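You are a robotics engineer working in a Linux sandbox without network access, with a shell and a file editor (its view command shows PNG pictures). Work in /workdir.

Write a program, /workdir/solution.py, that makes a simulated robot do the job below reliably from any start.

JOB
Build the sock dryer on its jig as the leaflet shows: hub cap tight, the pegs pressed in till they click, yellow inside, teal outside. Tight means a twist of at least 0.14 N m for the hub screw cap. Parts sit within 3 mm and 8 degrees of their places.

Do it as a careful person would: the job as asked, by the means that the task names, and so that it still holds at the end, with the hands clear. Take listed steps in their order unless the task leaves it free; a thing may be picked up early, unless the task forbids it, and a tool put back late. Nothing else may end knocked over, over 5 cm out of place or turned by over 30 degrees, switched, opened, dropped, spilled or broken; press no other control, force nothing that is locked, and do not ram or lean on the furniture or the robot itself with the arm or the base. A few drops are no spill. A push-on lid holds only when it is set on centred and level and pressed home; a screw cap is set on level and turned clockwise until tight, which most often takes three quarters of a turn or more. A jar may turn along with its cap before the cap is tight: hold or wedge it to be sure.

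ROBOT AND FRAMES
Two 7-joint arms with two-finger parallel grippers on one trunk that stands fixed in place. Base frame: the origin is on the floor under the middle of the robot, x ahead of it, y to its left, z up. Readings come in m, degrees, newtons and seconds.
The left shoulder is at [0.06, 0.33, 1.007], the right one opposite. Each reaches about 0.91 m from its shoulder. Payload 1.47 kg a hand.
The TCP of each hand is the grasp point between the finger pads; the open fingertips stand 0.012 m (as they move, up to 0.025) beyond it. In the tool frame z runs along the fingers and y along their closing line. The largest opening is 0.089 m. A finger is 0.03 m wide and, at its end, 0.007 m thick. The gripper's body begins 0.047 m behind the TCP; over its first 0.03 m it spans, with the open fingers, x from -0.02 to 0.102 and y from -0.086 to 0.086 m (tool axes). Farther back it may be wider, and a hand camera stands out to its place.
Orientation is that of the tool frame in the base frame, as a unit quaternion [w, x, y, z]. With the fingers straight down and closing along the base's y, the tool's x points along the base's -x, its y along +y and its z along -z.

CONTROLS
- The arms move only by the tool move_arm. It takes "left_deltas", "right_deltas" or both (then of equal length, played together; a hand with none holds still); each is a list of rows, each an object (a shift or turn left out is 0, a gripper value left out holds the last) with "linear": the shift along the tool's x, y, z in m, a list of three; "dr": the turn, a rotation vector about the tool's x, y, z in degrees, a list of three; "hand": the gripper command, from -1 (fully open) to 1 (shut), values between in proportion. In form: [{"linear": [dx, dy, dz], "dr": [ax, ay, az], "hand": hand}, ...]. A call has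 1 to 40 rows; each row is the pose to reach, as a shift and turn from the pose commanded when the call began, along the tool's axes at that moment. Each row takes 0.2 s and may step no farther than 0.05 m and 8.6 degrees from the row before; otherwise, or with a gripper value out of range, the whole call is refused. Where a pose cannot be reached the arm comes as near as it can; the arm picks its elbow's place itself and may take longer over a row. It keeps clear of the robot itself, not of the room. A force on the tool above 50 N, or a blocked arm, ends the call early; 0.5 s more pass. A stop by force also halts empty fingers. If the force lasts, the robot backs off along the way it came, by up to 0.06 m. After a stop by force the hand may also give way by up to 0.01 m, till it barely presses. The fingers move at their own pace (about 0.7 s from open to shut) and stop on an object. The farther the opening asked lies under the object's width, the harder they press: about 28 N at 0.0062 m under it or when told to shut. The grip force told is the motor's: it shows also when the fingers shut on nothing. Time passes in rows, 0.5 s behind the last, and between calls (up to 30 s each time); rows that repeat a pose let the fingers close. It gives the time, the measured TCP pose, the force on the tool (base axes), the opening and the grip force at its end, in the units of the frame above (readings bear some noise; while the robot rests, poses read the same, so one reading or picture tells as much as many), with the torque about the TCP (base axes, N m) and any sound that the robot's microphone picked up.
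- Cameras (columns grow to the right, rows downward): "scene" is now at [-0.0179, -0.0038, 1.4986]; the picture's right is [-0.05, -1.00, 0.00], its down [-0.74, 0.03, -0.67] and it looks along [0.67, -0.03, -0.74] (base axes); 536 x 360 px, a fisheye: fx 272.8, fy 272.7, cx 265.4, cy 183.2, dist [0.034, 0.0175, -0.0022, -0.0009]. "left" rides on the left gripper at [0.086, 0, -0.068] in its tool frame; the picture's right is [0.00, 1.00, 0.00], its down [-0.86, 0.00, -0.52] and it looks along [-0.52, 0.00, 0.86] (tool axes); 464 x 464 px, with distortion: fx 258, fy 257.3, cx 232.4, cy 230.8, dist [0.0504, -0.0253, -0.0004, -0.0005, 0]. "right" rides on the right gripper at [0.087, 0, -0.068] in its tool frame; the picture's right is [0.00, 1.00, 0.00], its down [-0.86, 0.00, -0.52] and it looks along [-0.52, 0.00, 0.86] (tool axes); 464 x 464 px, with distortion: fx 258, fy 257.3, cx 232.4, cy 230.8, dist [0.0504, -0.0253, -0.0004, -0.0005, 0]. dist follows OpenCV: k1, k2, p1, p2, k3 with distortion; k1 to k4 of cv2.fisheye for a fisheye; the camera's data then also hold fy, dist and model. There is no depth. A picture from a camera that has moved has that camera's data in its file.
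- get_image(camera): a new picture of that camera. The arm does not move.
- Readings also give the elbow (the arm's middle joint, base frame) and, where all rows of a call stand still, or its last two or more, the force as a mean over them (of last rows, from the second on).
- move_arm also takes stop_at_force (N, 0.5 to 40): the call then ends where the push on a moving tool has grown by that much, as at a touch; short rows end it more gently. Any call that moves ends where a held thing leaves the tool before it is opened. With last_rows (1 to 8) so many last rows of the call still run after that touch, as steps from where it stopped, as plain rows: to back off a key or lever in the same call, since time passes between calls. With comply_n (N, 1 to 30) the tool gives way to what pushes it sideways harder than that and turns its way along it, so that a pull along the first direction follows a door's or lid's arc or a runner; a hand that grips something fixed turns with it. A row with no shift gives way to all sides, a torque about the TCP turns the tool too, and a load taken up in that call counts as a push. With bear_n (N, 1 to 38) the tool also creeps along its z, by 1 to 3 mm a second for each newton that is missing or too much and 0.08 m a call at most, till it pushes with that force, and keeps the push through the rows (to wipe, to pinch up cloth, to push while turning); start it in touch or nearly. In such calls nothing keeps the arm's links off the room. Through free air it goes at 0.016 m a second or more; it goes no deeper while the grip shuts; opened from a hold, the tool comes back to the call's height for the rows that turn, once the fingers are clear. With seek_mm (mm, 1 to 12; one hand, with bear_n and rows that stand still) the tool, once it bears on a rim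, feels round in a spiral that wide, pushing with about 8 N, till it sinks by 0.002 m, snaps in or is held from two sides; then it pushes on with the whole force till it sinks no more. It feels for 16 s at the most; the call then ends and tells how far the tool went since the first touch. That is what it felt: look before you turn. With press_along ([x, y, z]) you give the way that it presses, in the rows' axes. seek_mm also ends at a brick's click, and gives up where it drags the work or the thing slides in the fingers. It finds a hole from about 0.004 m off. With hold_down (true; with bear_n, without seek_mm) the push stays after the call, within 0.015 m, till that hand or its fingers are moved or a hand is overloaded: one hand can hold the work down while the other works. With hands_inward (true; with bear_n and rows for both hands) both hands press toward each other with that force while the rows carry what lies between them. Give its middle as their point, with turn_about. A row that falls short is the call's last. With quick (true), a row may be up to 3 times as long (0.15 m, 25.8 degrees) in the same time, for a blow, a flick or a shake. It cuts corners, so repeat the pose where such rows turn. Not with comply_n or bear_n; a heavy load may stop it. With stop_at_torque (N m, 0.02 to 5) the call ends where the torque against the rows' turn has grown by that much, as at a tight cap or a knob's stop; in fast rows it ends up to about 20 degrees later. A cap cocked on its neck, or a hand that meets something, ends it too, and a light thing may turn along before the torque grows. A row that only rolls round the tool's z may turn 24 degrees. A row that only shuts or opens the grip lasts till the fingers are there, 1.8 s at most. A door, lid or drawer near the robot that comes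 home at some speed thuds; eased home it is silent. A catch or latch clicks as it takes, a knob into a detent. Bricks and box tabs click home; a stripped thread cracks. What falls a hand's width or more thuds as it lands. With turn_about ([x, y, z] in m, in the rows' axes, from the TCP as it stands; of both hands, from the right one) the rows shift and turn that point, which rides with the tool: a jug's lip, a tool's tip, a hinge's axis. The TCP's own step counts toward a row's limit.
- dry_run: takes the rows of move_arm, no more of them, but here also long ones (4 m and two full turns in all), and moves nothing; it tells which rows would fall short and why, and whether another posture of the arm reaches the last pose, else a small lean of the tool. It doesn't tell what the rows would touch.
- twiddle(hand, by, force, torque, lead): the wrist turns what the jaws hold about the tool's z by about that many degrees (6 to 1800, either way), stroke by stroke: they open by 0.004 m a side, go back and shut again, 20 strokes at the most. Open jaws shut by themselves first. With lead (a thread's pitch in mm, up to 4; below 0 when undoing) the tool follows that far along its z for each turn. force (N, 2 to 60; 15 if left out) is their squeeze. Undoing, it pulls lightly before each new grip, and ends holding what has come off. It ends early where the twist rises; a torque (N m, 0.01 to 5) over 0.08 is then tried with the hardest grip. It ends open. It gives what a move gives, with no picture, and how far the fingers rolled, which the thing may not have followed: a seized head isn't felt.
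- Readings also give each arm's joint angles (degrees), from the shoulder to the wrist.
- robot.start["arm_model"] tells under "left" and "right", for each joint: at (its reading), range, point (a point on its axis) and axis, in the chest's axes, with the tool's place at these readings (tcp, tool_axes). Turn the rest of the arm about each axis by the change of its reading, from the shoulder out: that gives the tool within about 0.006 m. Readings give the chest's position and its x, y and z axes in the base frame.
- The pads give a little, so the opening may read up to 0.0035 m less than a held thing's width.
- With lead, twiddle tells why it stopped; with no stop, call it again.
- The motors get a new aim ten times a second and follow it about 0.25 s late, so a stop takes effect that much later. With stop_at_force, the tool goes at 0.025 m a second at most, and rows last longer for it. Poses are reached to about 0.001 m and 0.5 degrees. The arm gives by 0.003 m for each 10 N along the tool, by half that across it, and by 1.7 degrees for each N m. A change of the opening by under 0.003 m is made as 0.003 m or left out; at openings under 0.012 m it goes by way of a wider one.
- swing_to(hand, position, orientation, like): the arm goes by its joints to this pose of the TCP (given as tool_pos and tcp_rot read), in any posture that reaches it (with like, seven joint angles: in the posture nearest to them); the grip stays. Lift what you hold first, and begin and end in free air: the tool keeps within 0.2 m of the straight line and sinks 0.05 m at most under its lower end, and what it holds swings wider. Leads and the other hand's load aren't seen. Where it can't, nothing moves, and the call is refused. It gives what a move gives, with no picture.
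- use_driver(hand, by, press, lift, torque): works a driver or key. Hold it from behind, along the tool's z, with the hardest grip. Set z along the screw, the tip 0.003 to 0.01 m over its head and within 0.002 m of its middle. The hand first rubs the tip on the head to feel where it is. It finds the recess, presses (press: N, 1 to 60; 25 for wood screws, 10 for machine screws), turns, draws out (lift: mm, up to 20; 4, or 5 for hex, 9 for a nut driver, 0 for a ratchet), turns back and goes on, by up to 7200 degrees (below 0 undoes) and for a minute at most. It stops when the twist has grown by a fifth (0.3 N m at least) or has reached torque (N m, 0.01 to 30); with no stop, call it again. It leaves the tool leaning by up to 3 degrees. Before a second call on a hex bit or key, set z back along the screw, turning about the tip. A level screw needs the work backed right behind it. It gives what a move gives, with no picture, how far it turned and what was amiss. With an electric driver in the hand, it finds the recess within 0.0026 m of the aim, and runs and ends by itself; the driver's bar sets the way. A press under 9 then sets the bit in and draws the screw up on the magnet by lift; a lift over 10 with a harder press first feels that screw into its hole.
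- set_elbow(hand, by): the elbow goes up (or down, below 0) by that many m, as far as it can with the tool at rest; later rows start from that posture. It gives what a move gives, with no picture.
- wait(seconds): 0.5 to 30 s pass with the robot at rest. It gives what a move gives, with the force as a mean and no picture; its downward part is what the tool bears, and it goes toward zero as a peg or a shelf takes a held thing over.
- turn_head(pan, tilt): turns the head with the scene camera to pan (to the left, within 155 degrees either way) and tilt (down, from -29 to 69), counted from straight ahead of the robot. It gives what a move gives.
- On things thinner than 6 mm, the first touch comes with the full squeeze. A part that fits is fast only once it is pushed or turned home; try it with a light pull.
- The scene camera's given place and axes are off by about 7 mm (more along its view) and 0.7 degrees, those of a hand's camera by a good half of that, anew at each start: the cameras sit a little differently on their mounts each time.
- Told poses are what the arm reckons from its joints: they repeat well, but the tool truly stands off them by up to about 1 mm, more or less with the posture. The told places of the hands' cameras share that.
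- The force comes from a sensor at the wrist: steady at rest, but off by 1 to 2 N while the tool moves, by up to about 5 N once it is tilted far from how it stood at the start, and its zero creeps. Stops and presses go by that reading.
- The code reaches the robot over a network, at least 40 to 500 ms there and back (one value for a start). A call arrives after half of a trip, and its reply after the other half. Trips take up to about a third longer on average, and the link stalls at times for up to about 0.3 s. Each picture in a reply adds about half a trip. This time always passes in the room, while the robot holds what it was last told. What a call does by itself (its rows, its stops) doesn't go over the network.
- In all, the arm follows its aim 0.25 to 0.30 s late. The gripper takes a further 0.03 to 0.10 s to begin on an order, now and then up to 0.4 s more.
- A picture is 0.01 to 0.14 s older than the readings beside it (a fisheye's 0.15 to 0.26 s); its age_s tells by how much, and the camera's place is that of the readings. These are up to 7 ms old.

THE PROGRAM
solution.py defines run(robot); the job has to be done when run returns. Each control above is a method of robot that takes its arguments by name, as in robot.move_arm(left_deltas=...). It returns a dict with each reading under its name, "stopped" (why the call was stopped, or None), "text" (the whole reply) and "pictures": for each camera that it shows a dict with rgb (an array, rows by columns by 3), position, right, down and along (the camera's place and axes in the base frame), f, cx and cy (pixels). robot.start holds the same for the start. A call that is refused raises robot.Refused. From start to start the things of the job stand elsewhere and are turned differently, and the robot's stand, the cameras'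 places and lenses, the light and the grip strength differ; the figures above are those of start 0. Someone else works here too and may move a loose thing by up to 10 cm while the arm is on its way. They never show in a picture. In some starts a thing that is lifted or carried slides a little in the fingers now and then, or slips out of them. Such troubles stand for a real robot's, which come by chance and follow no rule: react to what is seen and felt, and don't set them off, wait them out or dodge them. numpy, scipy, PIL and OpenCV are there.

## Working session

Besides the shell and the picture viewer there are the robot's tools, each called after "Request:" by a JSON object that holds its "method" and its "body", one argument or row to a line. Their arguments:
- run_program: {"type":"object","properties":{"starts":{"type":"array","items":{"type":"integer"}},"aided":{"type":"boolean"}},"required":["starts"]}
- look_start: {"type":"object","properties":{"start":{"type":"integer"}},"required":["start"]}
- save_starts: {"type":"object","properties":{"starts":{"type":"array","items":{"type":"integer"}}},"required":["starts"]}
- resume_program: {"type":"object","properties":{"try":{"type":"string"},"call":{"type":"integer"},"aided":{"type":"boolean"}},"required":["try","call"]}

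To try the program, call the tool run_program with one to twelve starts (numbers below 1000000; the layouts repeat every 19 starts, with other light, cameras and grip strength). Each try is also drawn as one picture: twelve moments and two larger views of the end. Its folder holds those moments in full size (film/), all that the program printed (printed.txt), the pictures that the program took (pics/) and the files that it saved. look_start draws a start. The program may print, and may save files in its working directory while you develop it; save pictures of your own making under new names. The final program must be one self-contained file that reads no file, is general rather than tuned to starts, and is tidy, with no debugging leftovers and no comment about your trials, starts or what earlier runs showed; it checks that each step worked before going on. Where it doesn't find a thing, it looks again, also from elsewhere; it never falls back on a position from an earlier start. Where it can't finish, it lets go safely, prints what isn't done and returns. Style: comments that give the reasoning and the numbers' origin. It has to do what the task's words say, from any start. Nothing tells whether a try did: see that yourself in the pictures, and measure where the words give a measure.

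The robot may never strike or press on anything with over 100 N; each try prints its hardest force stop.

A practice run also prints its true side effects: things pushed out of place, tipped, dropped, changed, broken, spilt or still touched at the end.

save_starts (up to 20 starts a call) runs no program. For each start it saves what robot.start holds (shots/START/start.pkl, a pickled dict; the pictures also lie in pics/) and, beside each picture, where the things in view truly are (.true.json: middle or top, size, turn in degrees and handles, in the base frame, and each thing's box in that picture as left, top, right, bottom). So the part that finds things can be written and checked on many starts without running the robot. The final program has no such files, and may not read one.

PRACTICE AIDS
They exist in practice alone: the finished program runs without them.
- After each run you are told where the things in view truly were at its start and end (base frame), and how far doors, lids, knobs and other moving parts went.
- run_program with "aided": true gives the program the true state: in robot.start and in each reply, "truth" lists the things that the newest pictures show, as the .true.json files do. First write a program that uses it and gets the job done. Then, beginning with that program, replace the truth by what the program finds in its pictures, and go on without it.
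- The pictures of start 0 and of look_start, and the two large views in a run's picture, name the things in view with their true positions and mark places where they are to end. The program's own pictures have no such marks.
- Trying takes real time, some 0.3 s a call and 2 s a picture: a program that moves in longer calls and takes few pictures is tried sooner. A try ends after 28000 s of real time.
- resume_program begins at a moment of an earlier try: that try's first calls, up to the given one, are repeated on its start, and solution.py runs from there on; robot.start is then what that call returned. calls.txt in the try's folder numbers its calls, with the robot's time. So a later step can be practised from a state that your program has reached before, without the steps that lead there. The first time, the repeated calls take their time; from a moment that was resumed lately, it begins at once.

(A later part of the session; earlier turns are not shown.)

```bash
cd /workdir && wc -l src/*.py dev/*.py && grep 'STATE.*teal' runs/037_start70/trace.txt | head -2
```

```text
   202 src/p1_geometry.py
   365 src/p2_hand.py
   419 src/p3_vision.py
   618 src/p4_job.py
   121 dev/base.py
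  1673 dev/best_028.py
  1684 dev/best_037.py
    11 dev/c1.py
    25 dev/c2.py
    11 dev/crop.py
    19 dev/dbg.py
    17 dev/e1.py
    14 dev/e10.py
    32 dev/e11.py
    43 dev/e12.py
    29 dev/e13.py
    17 dev/e14.py
    18 dev/e15.py
    15 dev/e16.py
    11 dev/e17.py
    22 dev/e2.py
    32 dev/e3.py
    35 dev/e4.py
    22 dev/e5.py
    43 dev/e6.py
    15 dev/e7.py
    19 dev/e8.py
    35 dev/e9.py
    32 dev/geo.py
    24 dev/kin.py
    48 dev/lib.py
    16 dev/m1.py
    23 dev/m2.py
    16 dev/m3.py
    39 dev/m4.py
    34 dev/m5.py
    44 dev/m6.py
    17 dev/m7.py
    22 dev/off.py
     8 dev/pics.py
    24 dev/reach.py
    15 dev/resume.py
    12 dev/show.py
     9 dev/sub.py
    14 dev/t1.py
    16 dev/t10.py
    27 dev/t11.py
    20 dev/t2.py
    11 dev/t3.py
    31 dev/t4.py
    10 dev/t5.py
    19 dev/t6.py
    19 dev/t7.py
     7 dev/t8.py
    22 dev/t9.py
    96 dev/trace.py
    82 dev/vis.py
  6324 total
#532 fit_one STATE 532 teal peg t=814
#562 fit_one STATE 562 teal peg t=856
```

```bash
cd /workdir && cat src/p4_job.py | sed -n 1,420p
```

```text
# ---------------------------------------------------------------------------------- the bench

class Bench:
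    """The jig, the table round it and the loose parts on it, as the hands' cameras have seen them."""

    def __init__(self, robot):
        self.link = Link(robot)
        self.room = Room(min(robot.start[side + '_tool_pos'][2] for side in ('left', 'right')) - 0.15)
        self.hands = [Hand(self.link, side, self.room) for side in ('left', 'right')]
        self.workers = []  # the hands that reach the jig, once their cameras are calibrated
        self.hub, self.parts, self.bare = None, [], None

    def park(self, hand, angle=60):
        """Puts a hand out to its side, high above the table and out of the other's way."""
        angle = angle if hand.side == 'left' else -angle
        pose = Pose(hand.shoulder + 0.33 * heading(angle) + 0.05 * UP, tool(angle))
        if length(hand.pose.p - pose.p) > 20 * MM:
            hand.travel(pose)

    def use(self, hand):
        for other in self.hands:
            if other is not hand:
                self.park(other)
        return hand

    def find_jig(self):
        """The hub's place to about 40 mm, by the head camera."""
        for angle in (60, 90):
            for hand in self.hands:
                self.park(hand, angle)
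            for pan in (self.link.readings['head pan, tilt'][0], 0, 45, -45, 90, -90):
                self.link.call('turn_head', pan=pan, tilt=45)
                self.link.call('wait', seconds=0.5)  # the head's pictures lag
                middle = spot_jig(View(self.link.picture('scene')), 0.5 * heading(pan), 0.6,
                                  np.arange(0.6, 0.96, 0.015))
                if middle is not None:
                    return middle
        raise Trouble('the jig is not to be seen')

    def set_up(self):
        middle = self.find_jig()
        self.place_hub(level(middle))
        self.bare = np.zeros(self.cells(0).shape[:2], bool)
        self.bare[:, :len(self.bare) // 2 + round(0.19 / CELL)] = True  # nothing tall stands before the jig's far rim
        self.map_walls()
        self.bare[:] = False
        views = []
        for hand in sorted(self.hands, key=lambda hand: length(hand.shoulder - middle)):
            view = self.calibrate(hand)
            if view is not None:
                self.workers.append(hand)
                views.append(view)
        if not self.workers:
            raise Trouble('no hand gets a clear look at the hub')
        for view in views:
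            self.map_table(view)

    def place_hub(self, hub):
        self.hub = hub
        self.room.table = hub.p[2] + TABLE
        self.room.put('jig', (hub.p, hub.p, BOARD_RADIUS + 1 * MM, hub.p[2] + BOARD))
        self.room.put('hub', (hub.p, hub.p, HUB_RADIUS, hub.p[2]), (hub.p, hub.p, 7 * MM, hub.p[2] + POST_HEIGHT))
        self.room.put('unseen', (hub.p, hub.p, 0.5, hub.p[2]))

    def calibrate(self, hand):
        """Calibrates a hand's camera on the hub; gives its widest view, or None if the hand is no use."""
        azimuth = hand.azimuth(self.hub.p)
        middle, pictures, hubs = self.hub.p, [], []
        for distance, turn, lean in ((0.3, 0, 45), (0.17, 0, 30), (0.17, -60, 30), (0.17, 60, 30), (0.17, 0, 15)):
            pose = hand.viewpoint(middle, distance, azimuth + turn, lean)
            if pose is None:
                continue
            self.use(hand).grip(FULL_OPENING)
            hand.travel(pose)
            picture = hand.picture()
            if not pictures:
                middle = spot_jig(View(picture), middle, 0.08, middle[2] + BOARD + np.arange(-70, 71, 5) * MM)
                if middle is None:
                    return None
            match = fit_hub(View(picture), middle)
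            if match.score > 0.8:
                pictures.append(picture)
                hubs.append(match.value)
                if len(pictures) == 1:
                    middle = match.value.p
                    self.place_hub(self.hub if self.workers else match.value)
        if len(pictures) < 3:
            return None
        match = calibrate([View(picture) for picture in pictures], hubs, hand.camera)
        if match.score < 0.8:
            return None
        hand.mount, hub = match.value
        self.place_hub(self.hub.towards(level(hub.p, self.hub.yaw + wrap(hub.yaw - self.hub.yaw, 60)),
                                        1 / (len(self.workers) + 1)))
        rgb, seen = hand.past_gripper(View(pictures[0], hand.mount)).colours(rim(hub.p + BOARD * UP, 0.1)[None])
        hand.white = 255 * np.median(rgb[seen], 0) / BOARD_COLOUR
        return hand.past_gripper(View(pictures[0], hand.mount, hand.white))

    # ------------------------------------------------------------------------------ the table

    @property
    def frame(self):
        """On the table under the hub, with x away from the robot."""
        return level(self.hub.p + TABLE * UP, bearing(self.hub.p))

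    def cells(self, height):
        return self.frame(grid(height * UP, 0.5, CELL))

    def past_board(self, view):
        return view.hiding([rim(self.hub.p + BOARD * UP, BOARD_RADIUS)])

    def map_table(self, view):
        """Notes where the table is seen with nothing on it but parts."""
        rgb, seen = self.past_board(view).colours(self.cells(0))
        self.bare |= seen & (shows(rgb, 'wood') | shows(rgb, 'teal') | shows(rgb, 'yellow'))
        self.map_walls()

    def table_top(self):
        """The cells of bare table, with gaps as narrow as an arm closed, and those under the board."""
        under = np.linalg.norm(grid(np.zeros(3), 0.5, CELL), axis=-1) < BOARD_RADIUS + 25 * MM
        return cv2.morphologyEx(np.uint8(self.bare | under), cv2.MORPH_CLOSE, np.ones((5, 5))) > 0

    def map_walls(self):
        """Beyond the jig, whatever is not bare table may be the leaflet, which stands 0.3 m high."""
        top, cells = self.table_top(), self.cells(0)
        near = len(top) // 2 + round(0.1 / CELL)
        firsts = [cells[row, near + np.argmin(np.r_[top[row:row + 3, near:-1].all(0), False])]
                  for row in range(0, len(top) - 2, 3)]
        ahead, left = self.frame.R.T[:2]
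        self.room.put('leaflet', *[(first + CELL * (ahead + left), first + 0.3 * ahead, 2 * CELL, self.room.table + 0.3)
                                   for first in firsts])

    def on_table(self, points):
        """Whether the points all lie over the table, 20 mm from its edges."""
        top = cv2.erode(np.uint8(self.table_top()), np.ones((9, 9)))
        places = self.frame.inverse(points)[None, :, :2] / CELL + len(top) // 2
        return sample(top, places, cv2.INTER_NEAREST).all()

    # ------------------------------------------------------------------------------ loose parts

    def move_part(self, part, pose):
        part.pose = pose
        self.room.put(part, *part.kind.solids(pose))

    def remove_part(self, part):
        self.parts.remove(part)
        self.room.forget(part)

    def spot_parts(self, view):
        """All the loose parts in a view, each with how well it is seen."""
        table, low = self.frame.p, self.past_board(view)
        matches = [(ARM, match) for match in spot_arms(low, table, 0.48)]
        matches += [(CAP, match) for match in spot_caps(low, table, 0.48)]
        matches += [(kind, match) for kind in PEGS
                    for match in spot_pegs(view, table + PEG_IN_RACK * UP, 0.45, kind.colour)
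                    if length((match.value.p - table)[:2]) > BOARD_RADIUS]
        return [(match.score * match.seen / length(match.value.p - view.pose.p), Part(kind, match.value))
                for kind, match in matches]

    def survey(self):
        """Looks at the table all round the jig, and notes the loose parts afresh."""
        self.room.put('unseen', (self.hub.p, self.hub.p, 0.5, self.hub.p[2]))
        targets = [self.frame(0.28 * heading(angle)) for angle in (-135, -90, -50, 135, 90, 50)]
        sightings = []
        for target in targets:
            hand = min(self.workers, key=lambda hand: length(hand.shoulder - target))
            pose = hand.viewpoint(target, 0.32, hand.azimuth(target), 30)
            if pose is not None:
                self.use(hand).grip(FULL_OPENING)
                hand.travel(pose)
                view = hand.look()
                self.map_table(view)
                sightings += self.spot_parts(view)
        for part in list(self.parts):
            self.remove_part(part)
        for _, part in sorted(sightings, key=lambda pair: -pair[0]):
            if self.room.gap(np.r_[part.middle, 0][None], skip=set(self.room.solids) - set(self.parts) | {'table'}) > 0:
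                self.parts.append(part)
                self.move_part(part, part.pose)
        if 'rack' not in self.room.solids:  # a plate 17 mm high that reaches 35 mm beyond the pegs
            self.room.put('rack', *[(part.middle, part.middle, 35 * MM, self.room.table + 17 * MM)
                                    for part in self.parts if part.kind in PEGS])
        self.room.forget('unseen')


CELL = 5 * MM

# ---------------------------------------------------------------------------------- the job

Plan = collections.namedtuple('Plan', 'hand part held slot turn')
CAP_SET_ON, CAP_PITCH = 6.3 * MM, 2 * MM


class Job(Bench):
    """The building of the dryer."""

    def __init__(self, robot):
        super().__init__(robot)
        self.open = {ARM: list(range(6)), CAP: [0], YELLOW: list(range(6)), TEAL: list(range(6))}
        self.tight = False
        self.flaws = []
        self.troubles = 0  # since the last part was fitted
        self.dice = np.random.default_rng(0)

    def seat(self, kind, slot):
        """Where a part belongs; the cap, where it rests before it is turned."""
        if kind is CAP:
            return self.hub + CAP_SET_ON * UP
        arm = self.hub * level(BOARD * UP + PIN_RADIUS * heading(60 * slot), 60 * slot)
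        return arm if kind is ARM else on_socket(arm, kind)

    # ------------------------------------------------------------------------------ planning

    def lifts_clear(self, part):
        skin = balls(part.pose, part.kind.skin)
        return self.room.gap(skin, (part, 'table', 'rack')) > 3 * MM

    def plan(self, kind):
        """The easiest way to bring a part of this kind to an open place, or None.

        Near parts go first, which clears the way to the others; and each part goes to the hardest place
        that it can be brought to.  After troubles, chance varies the choice."""
        pairs = itertools.product([part for part in self.parts if part.kind is kind], self.workers)
        for part, hand in sorted(pairs, key=lambda pair: length(pair[0].middle - pair[1].shoulder)):
            if not self.lifts_clear(part):
                continue
            options = collections.defaultdict(list)
            for grip in part.grips():
                taking = hand.effort(grip, kind.opening, [part])
                if taking < np.inf:
                    held = grip.inverse * part.pose
                    for slot, turn in itertools.product(self.open[kind], kind.turns):
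                        pose = self.seat(kind, slot) * level([0, 0, 0], turn) * held.inverse
                        effort = taking + hand.effort(pose, kind.opening, rise=28 * MM + part.slack / 2) + self.troubles * self.dice.random()
                        options[slot].append((effort, grip, pose, Plan(hand, part, held, slot, turn)))
            best = [next((option for option in sorted(ways, key=lambda option: option[0])[:30] if option[0] < np.inf
                          and all(hand.posture(pose) is not None for pose in option[1:3])), None)
                    for ways in options.values()]
            if any(best):
                return max(filter(None, best), key=lambda option: option[0])[3]

    # ------------------------------------------------------------------------------ taking

    def measure(self, hand, part, pose):
        """Looks at a part from above a pose of the tool; tells whether it lies where it was thought to."""
        hand.travel(hand.vantage(pose, part.pose(part.kind.edges[:, :3])))
        view = hand.look()
        match = part.refit(self.past_board(view) if part.middle[2] < self.hub.p[2] - 0.05 else view)
        if match.score < 0.5 or match.seen < 0.3:
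            raise Trouble(f'the {part.kind.name} is not where it was')
        change = part.pose.inverse * match.value
        self.move_part(part, match.value)
        return length(change.p) < 5 * MM and abs(change.yaw) < 4

    def take(self, hand, part, held):
        """Grips a part so that it has this pose in the tool frame; tells whether it did."""
        kind = part.kind
        self.use(hand).grip(kind.opening)
        if not self.measure(hand, part, part.pose * held.inverse):
            return False
        grip = part.pose * held.inverse
        top = max(solid[3] for solid in kind.solids(part.pose))
        above = top + 6 * MM - grip(gripper_hull(kind.opening)[:, :3])[:, 2].min()
        hand.travel(hand.raised(grip, above + 4 * MM))
        hand.move(grip, careful=True)
        hand.grip(0)
        if abs(hand.opening - kind.width) > 2.5 * MM:
            hand.grip(kind.opening)
            raise Trouble(f'the fingers missed the {kind.name}')
        self.remove_part(part)
        hand.part, hand.held = part, hand.pose.inverse * part.pose
        hand.held.p[1] = 0  # the fingers centre it
        return True

    def lift(self, hand):
        """Lifts the part a little, too little to catch under the board, and puts it back if it is held amiss."""
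        grip = hand.aim
        hand.move(grip + 28 * MM * UP, careful=True)
        try:
            self.check_hold(hand, hand.look())
        except Trouble:
            hand.touch(grip, 0)
            self.let_go(hand)
            raise

    def let_go(self, hand):
        """Opens the fingers and draws them up, clear of the part."""
        kind, hand.part = hand.part.kind, None
        hand.grip(kind.opening)
        hand.move(hand.raised(hand.pose, 14 * MM), careful=True)
        hand.move(hand.raised(hand.pose, 26 * MM))

    def check_hold(self, hand, view):
        """Makes sure that the part is still in the fingers, and notes how it lies there."""
        kind = hand.part.kind
        if abs(hand.opening - kind.width) > 2.5 * MM:
            raise Trouble(f'the {kind.name} has slipped out of the fingers')
        pose = view.told * hand.camera.inverse
        if kind is ARM:  # when it slides, it tilts about the middle of the pads
            pads = Pose([0, 0, 20 * MM])
            guesses = [pads * Pose(R=rot([0, tilt, 0])) * pads.inverse * hand.held for tilt in (0, -3, 3, -6, 6, -9, 9)]
            match = max((fit_pose([view], 'white', ARM_EDGES, pose * guess, (3, 0.5, 2, 0, 3, 0.5), (5, 3, 2, 1.5))
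                         for guess in guesses), key=lambda match: match.score)
            # Shifted by one socket, most of an arm's edges fit as well as before; its ends do not.
            if min(match.score, fit_pose([view], 'white', ARM_ENDS, match.value, np.zeros(6), [1.5]).score) < 0.6:
                raise Trouble('the arm does not lie in the fingers as it should')
        elif kind is CAP:
            match = fit_pose([view], 'teal', CAP_EDGES, pose * hand.held, (2, 2, 1, 0, 0, 0))
        else:
            return
        if match.score > 0.6:
            hand.held = pose.inverse * match.value

    # ------------------------------------------------------------------------------ shifting

    def awkwardness(self, part, pose):
        """How far a part at a pose is from lying in easy reach with room round it."""
        skin = balls(pose, part.kind.skin)
        point = pose([36 * MM if part.kind is ARM else 0, 0, 0])
        # Upright, the tool reaches 0.71 m; the round cap can be taken with the tool leaning outwards.
        far = min(length((point - hand.shoulder)[:2]) for hand in self.workers) - (0.8 if part.kind is CAP else 0.66)
        from_board = np.linalg.norm((skin[:, :3] - self.hub.p)[:, :2], axis=1).min() - BOARD_RADIUS
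        return (max(0, far) + 2 * max(0, 60 * MM - from_board)
                + 2 * max(0, 22 * MM - self.room.gap(skin, (part, 'table', 'jig'))))

    def slides(self, part, end):
        """Whether a part can slide to a pose without meeting anything or getting farther under the board."""
        way = [balls(pose, part.kind.skin) for pose in [part.pose] + between(part.pose, end, 10 * MM, 5)]
        gaps = [self.room.gap(skin, (part, 'table')) for skin in way]
        return min(gaps) >= min(gaps[0] - 0.5 * MM, 4 * MM) and self.on_table(way[-1][:, :3])

    def fingertips(self, part):
        """Poses in which the shut fingers' lowest edge rests on top of a part, the easiest first."""
        hull, found = gripper_hull(0)[:, :3], []
        for hand in self.workers:
            azimuth = hand.azimuth(part.middle)
            if part.kind is ARM:  # on the bar, either side of the middle socket
                spots = part.pose([[38 * MM, 0, BAR_TOP], [98 * MM, 0, BAR_TOP]])
            else:
                spots = [part.pose.p + CAP_HEIGHT * UP - 9 * MM * heading(angle)
                         for angle in (azimuth, bearing(self.hub.p - part.middle))]
            for spot, askew, lean, spin in itertools.product(spots, (0, -15, 15, -30, 30, -50, 50),
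                                                             (0, 12, 24, 35, 45, 55), range(-90, 91, 30)):
                R = tool(azimuth + askew, lean) @ rot(spin * UP)
                heights = hull @ R[2]
                pose = Pose(spot - R @ hull[heights < heights.min() + 0.1 * MM].mean(0), R)
                found.append((hand.effort(pose, 0, [part], rise=0) + abs(askew) / 100, hand, pose))
        return [(hand, pose) for effort, hand, pose in sorted(found, key=lambda way: way[0]) if effort < np.inf]

    def shift(self, kind):
        """Slides a part that cannot be taken where it lies, by the way that gains the most."""
        parts, options = [part for part in self.parts if part.kind is kind], []
        for part in parts:
            now = self.awkwardness(part, part.pose)
            for angle, distance in itertools.product(range(0, 360, 10), np.array([20, 40, 65, 90, 130, 180]) * MM):
                way = distance * heading(angle)
                after = self.awkwardness(part, part.pose + way) + 0.1 * distance
                # Where no way gains anything, the next best one still changes what there is to choose from.
                options.append((after > now - 5 * MM, now, after, part, way))
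        fingertips = functools.cache(self.fingertips)
        for *_, part, way in sorted(options, key=lambda option: option[:3]):
            for hand, start in fingertips(part) if self.slides(part, part.pose + way) else []:
                ends = [hand.raised(pose, 25 * MM) for pose in (start, start + way)]
                if (hand.fits(between(start, start + way, 15 * MM, 1) + ends, 0, [part], gap=3 * MM)
                        and all(hand.posture(pose) is not None for pose in ends)):
                    return self.slide(self.use(hand), part, start, way)
        raise Trouble(f'no {kind.name} lies where it can be taken' if parts else f'no {kind.name} is in sight')

    def slide(self, hand, part, start, way):
        """Presses on a part with some 3 N and draws it along: the fingers grip it better than the table does."""
        hand.grip(0)
        before = part.middle
        if not self.measure(hand, part, start):
            return
        # Pressed behind its middle, a narrow arm does not tip over.
        start = start + (part.middle - before - 2.5 * MM * way / length(way))
        hand.travel(hand.raised(start, 25 * MM))
        hand.move(hand.raised(start, 6 * MM), careful=True)
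        if hand.touch(start, 6 * MM) > -4 * MM:
            hand.play([hand.pose + -2 * MM * UP])
            hand.line(hand.aim + way, 5 * MM, stop_at_force=10)
        hand.move(hand.raised(hand.pose, 25 * MM))
        self.find_again(hand, part, part.pose + way)

    def find_again(self, hand, part, pose):
        """Looks from above for a part that should now lie about at a pose."""
        self.move_part(part, pose)
        view_pose = hand.viewpoint(part.middle, 0.26, hand.azimuth(part.middle), 30)
        if view_pose is not None:
            hand.travel(view_pose)
            for _, found in self.spot_parts(hand.look()):
                nearest = min(self.parts, key=lambda known: length(known.middle - found.middle))
                if nearest is part and found.kind is part.kind:
                    return self.move_part(part, found.pose)
        raise Trouble(f'the {part.kind.name} did not follow the fingers')

    # ------------------------------------------------------------------------------ fitting

    def fit_one(self, kind):
        """Fits one more part of a kind, or makes one ready for that."""
        plan = self.plan(kind)
        if plan is None:
            return self.shift(kind)
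        hand, slot = plan.hand, plan.slot
        if not self.take(hand, plan.part, plan.held):
            return
        self.lift(hand)
        turn = level([0, 0, 0], plan.turn)
        {ARM: self.seat_arm, CAP: self.set_cap}.get(kind, self.press_peg)(hand, slot, turn)
        self.open[kind].remove(slot)
        self.troubles = 0
        self.room.put((kind, slot), *kind.solids(self.seat(kind, slot)))

    def bring(self, hand, seat, points):
        """Carries the part to where the points are in sight, near its seat; gives the view from there."""
        hand.travel(hand.vantage(seat * hand.held.inverse, points))
        view = hand.look()
        self.check_hold(hand, view)
        return hand.past_load(view)
```

```bash
cd /workdir && cat src/p4_job.py | sed -n 420,620p; cat dev/e17.py dev/resume.py dev/build.sh
```

```text
    def hub_shift(self, hand, seat):
        """How far the hub is from its mean place for this hand, as it has play and the arm has errors."""
        view = self.bring(hand, seat, self.hub(HUB_EDGES[:, :3]))
        match = fit_pose([view], 'white', HUB_EDGES, self.hub, (2, 2, 0.8, 0, 0, 0.2))
        if match.score < 0.5:
            raise Trouble('the hub is not seen well')
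        return match.value.p - self.hub.p

    def placing(self, hand, seat):
        """The tool's pose that puts the part in the fingers at a seat."""
        pose = seat * hand.held.inverse
        if not hand.fits([pose], hand.opening, [(CAP, 0)], gap=0):
            raise Trouble(f'the {hand.part.kind.name} is held so that it cannot be fitted')
        return pose

    def lower(self, hand, pose, height):
        """Brings the tool exactly over a pose, to a height; gives that pose for the part as it now hangs."""
        part = hand.part
        hand.travel(hand.raised(pose, height + part.slack + 12 * MM))
        hand.move(hand.raised(pose, height + part.slack), careful=True)
        if part.slack and hand.line(pose + height * UP, 2 * MM, stop_at_force=4):
            slid = hand.pose.p[2] - pose.p[2] - height + 8 * MM  # 6 mm of air, 2 mm into the hole's mouth
            hand.held, pose = hand.held * Pose(-slid * UP), pose + slid * UP
        return pose

    def seat_arm(self, hand, slot, turn):
        seat = self.seat(ARM, slot)
        seat = seat + self.hub_shift(hand, seat)
        pose = self.lower(hand, self.placing(hand, seat), ARM_HEIGHT + 3 * MM)
        hand.feel(pose, 2 * MM)
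        if hand.pose.p[2] > pose.p[2] + 4 * MM:
            raise Trouble('the arm does not go down on its pin')
        self.let_go(hand)
        match = fit_pose([hand.look()], 'white', ARM_EDGES, seat, (1.5, 1.5, 1.5, 0, 1, 2))
        # The hub has 3 mm of play; an arm that is not on its pin stands at least 6 mm higher.
        if match.score < 0.6 or np.any(np.abs(match.value.p - seat.p) > np.array([5, 5, 3]) * MM):
            raise Trouble('the arm does not lie in its slot')

    def set_cap(self, hand, slot, turn):
        seat = self.seat(CAP, slot) * turn
        seat = seat + self.hub_shift(hand, seat)
        # On top of the post it would stand 4 mm higher.
        if not hand.feel(self.lower(hand, self.placing(hand, seat), 9 * MM), 2.5 * MM):
            raise Trouble('the cap does not go onto its post')
        self.let_go(hand)

    def press_peg(self, hand, slot, turn):
        kind, line = hand.part.kind, self.seat(ARM, slot)
        socket = arc(SOCKETS[kind is TEAL] / MM, 15, 10)[:, :3]
        view = self.bring(hand, on_socket(line, kind) * turn, line(np.vstack([socket] * 12 + [BAR_EDGES[:, :3]])))
        arm = self.fit_seated_arm(view, slot)
        pose = self.lower(hand, self.placing(hand, on_socket(arm, kind) * turn), STUD_LENGTH + 6 * MM)
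        if not hand.feel(pose, STUD_LENGTH - 1 * MM):
            raise Trouble(f'the {kind.name} does not find its socket')
        height = hand.pose.p[2]
        snapped = hand.press(pose)
        # The arm can still swing on its pin: while the push eases, the peg brings it onto its line.
        hand.ease(line * arm.inverse * pose if snapped else pose)
        if not snapped and hand.pose.p[2] > height - 1.5 * MM:
            raise Trouble(f'the {kind.name} does not go into its socket')
        if not snapped:  # it sticks part way in, and a pull would lift the whole dryer off its jig
            self.flaws.append(f'a {kind.name} stands in its socket but has not clicked')
        self.let_go(hand)

    def fit_seated_arm(self, view, slot):
        """The pose of an arm in the hub, which lets it swing by 6 degrees."""
        line = self.seat(ARM, slot)
        pegs = [self.seat(kind, slot)(kind.skin[:, :3]) for kind in PEGS if slot not in self.open[kind]]
        view = view.hiding(pegs + [self.hub(CAP.skin[:, :3])])
        guess = search(view, 'white', BAR_EDGES, line, (3, 9, 6), (1, 1, 1))
        start = np.r_[np.zeros(5), wrap(guess.yaw - line.yaw)]
        start[:2] = line.inverse(guess.p)[:2] / MM
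        match = fit([view], 'white', lambda x: [placed(ARM_EDGES, view.pose.inverse * line * offset(x))],
                    (2, 1.5, 0.8, 0, 0, 3), (3, 2, 1.5), start)
        if match.score < 0.5 or match.seen < 0.15:
            raise Trouble('the arm in the hub is not seen well')
        return line * offset(match.value)

    # ------------------------------------------------------------------------------ the cap

    def tighten(self):
        """Turns the cap down in strokes with the hand that needs to lean least."""
        def at(hand, cap, angle, lean):  # the fingertips keep 3 mm over the flange, or they would turn it back
            return pinch(cap + 5 * MM * UP, hand.azimuth(cap) + angle, lean, CAP.width)

        cap = self.seat(CAP, 0).p
        ways = [(lean - sweep / 2, hand, lean, sweep) for hand in self.workers for lean in range(0, 46, 3)
                for sweep in (54, 39, 24) if all(hand.effort(at(hand, cap, angle, lean), CAP.opening, [(CAP, 0)]) < np.inf
                                                 for angle in (-sweep, 0, sweep))]
        if not ways:
            raise Trouble('no hand can turn the cap')
        _, hand, lean, sweep = min(ways, key=lambda way: way[0])
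        self.use(hand).grip(CAP.opening)
        turned = 0
        while turned < 6 * 360:  # it takes about three turns
            hand.travel(hand.vantage(at(hand, cap, 0, lean), cap + CAP_EDGES[:, :3]))
            match = fit_pose([hand.look()], 'teal', CAP_EDGES, level(cap), (2, 2, 3, 0, 0, 0), (6, 4, 2, 1.5))
            if match.score < 0.6:
                raise Trouble('the cap is not on its post')
            cap, angle = match.value.p, 0
            hand.travel(hand.raised(at(hand, cap, 0, lean), 30 * MM))
            if hand.line(at(hand, cap, 0, lean), 4 * MM, stop_at_force=4):  # the picture tells the height badly
                cap = cap + (hand.pose.p[2] - at(hand, cap, 0, lean).p[2] + 3 * MM) * UP
            hand.move(at(hand, cap, 0, lean))
            for _ in range(360 // (2 * sweep)):
                hand.play([at(hand, cap, step, lean) for step in np.linspace(angle, sweep, 17)[1:]])
                hand.grip(0)
                if abs(hand.opening - CAP.width) > 2.5 * MM:
                    raise Trouble('the fingers missed the cap')
                rest = hand.reading('ft_torque')[2]
                stopped = hand.play([at(hand, cap, step, lean) for step in np.arange(sweep - 3, -sweep - 1, -3)],
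                                    stop_at_torque=0.12)
                angle = wrap(hand.pose.yaw - hand.azimuth(cap)) if stopped else -sweep
                for _ in range(12 if stopped else 0):
                    angle -= 1.5
                    hand.play([at(hand, cap, angle, lean)])
                    self.tight = hand.reading('ft_torque')[2] - rest > 0.19
                    if self.tight:
                        hand.play([hand.pose])
                        break
                turned += sweep - angle
                hand.grip(CAP.opening)
                if self.tight:
                    break
            hand.move(hand.raised(hand.aim, 30 * MM))
            if self.tight:
                return self.room.put((CAP, 0), *CAP.solids(self.hub))
        raise Trouble('the cap does not get tight')

    # ------------------------------------------------------------------------------ the whole

    def put_back(self, hand):
        """Puts the part in the fingers down where it came from."""
        kind, pose = hand.part.kind, hand.part.pose * hand.held.inverse
        if not hand.feel(self.lower(hand, pose, STUD_LENGTH + 6 * MM), 6 * MM) and hand.part.slack:
            raise Trouble(f'the {kind.name} does not go back into the rack')
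        self.let_go(hand)

    def recover(self):
        """After a trouble, frees the hands and looks at everything afresh."""
        for hand in self.workers:
            hand.aim = hand.pose
            if hand.part is not None and hand.opening < hand.part.kind.width - 2.5 * MM:
                hand.part = None
            if hand.part is None and hand.reading('grip_force') > 5:
                hand.grip(hand.opening + 12 * MM)
            if hand.gap(hand.pose, hand.opening, load=hand.load) < 20 * MM:
                hand.move(hand.raised(hand.pose, 30 * MM), careful=True)
            if hand.part is not None:
                self.put_back(hand)
        self.survey()

    def persist(self, step, done):
        """Repeats a step until it is done, with a fresh look after each trouble."""
        muddled = False
        for _ in range(60):
            try:
                if muddled:
                    self.recover()
                    muddled = False
                if done():
                    return
                step()
            except Trouble as trouble:
                self.troubles += 1
                if self.troubles > 5:
                    raise
                print(f'Looking again, as {trouble}.')
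                muddled = True
        raise Trouble('it makes no headway')

    def prepare(self):
        self.set_up()
        self.survey()

    def build(self):
        self.prepare()
        for kind in (ARM, CAP, YELLOW, TEAL):
            self.persist(lambda: self.fit_one(kind), lambda: not self.open[kind])
            if kind is CAP:
                self.persist(self.tighten, lambda: self.tight)


def on_socket(arm, kind):
    """The pose of a peg that is home in its socket of an arm."""
    return arm * Pose([SOCKETS[kind is TEAL], 0, SOCKET_TOP + PEG_LENGTH - STUD_LENGTH])


def run(robot):
    job = Job(robot)
    try:
        job.build()
    except Trouble as trouble:
        print(f'Giving up, as {trouble}.')
        return
    print(job.flaws)
    for hand in job.hands:
        job.park(hand)

# emulated slides during the lift: the peg is taken by its tip
_SL = [27, 12, 20, 5, 27, 17]
_take = Job.take
def take(s, hand, part, held):
    ok = _take(s, hand, part, held)
    if ok and _SL:
        d = min(_SL.pop(0), -(part.pose.inverse(hand.pose(gripper_hull(0.012)[:, :3])))[:, 2].min() / MM - 3); _t('SLIDE', d)
        hand.grip(0.02); hand.move(hand.aim + d * MM * UP, careful=True); hand.grip(0); hand.aim = hand.aim
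    return ok
Job.take = take
# resume.py RUN CALL [extra dev files]: builds solution.py with the state saved at that call of that run
import sys,pickle,base64,zlib,subprocess
run,call=sys.argv[1],int(sys.argv[2]); state=None
with open('/workdir/runs/%s/states.pks'%run,'rb') as f:
    while True:
        try: n,s=pickle.load(f)
        except EOFError: break
        if n==call: state=s
open('/tmp/res.py','w').write('''
import base64, zlib
def _resumed(s): _restore(s, pickle.loads(zlib.decompress(base64.b64decode(%r)))); _N[0] = _LAST[0] = %d
Job.prepare = _resumed
'''%(base64.b64encode(zlib.compress(pickle.dumps(state))),call))
assert state
subprocess.run(['dev/build.sh','dev/trace.py','/tmp/res.py']+sys.argv[3:],cwd='/workdir')
#!/bin/sh
# build.sh [dev files...] : concatenates the sources (and any development files) into solution.py
cd /workdir
python3 - "$@" <<'PY'
import sys
parts=[open('src/%s.py'%n).read().strip('\n') for n in ('p1_geometry','p3_vision','p2_hand','p4_job')]
open('solution.py','w').write('\n\n\n'.join(parts)+'\n'+''.join(open(f).read() for f in sys.argv[1:]))
PY
python3 -m py_compile solution.py && rm -rf __pycache__
```

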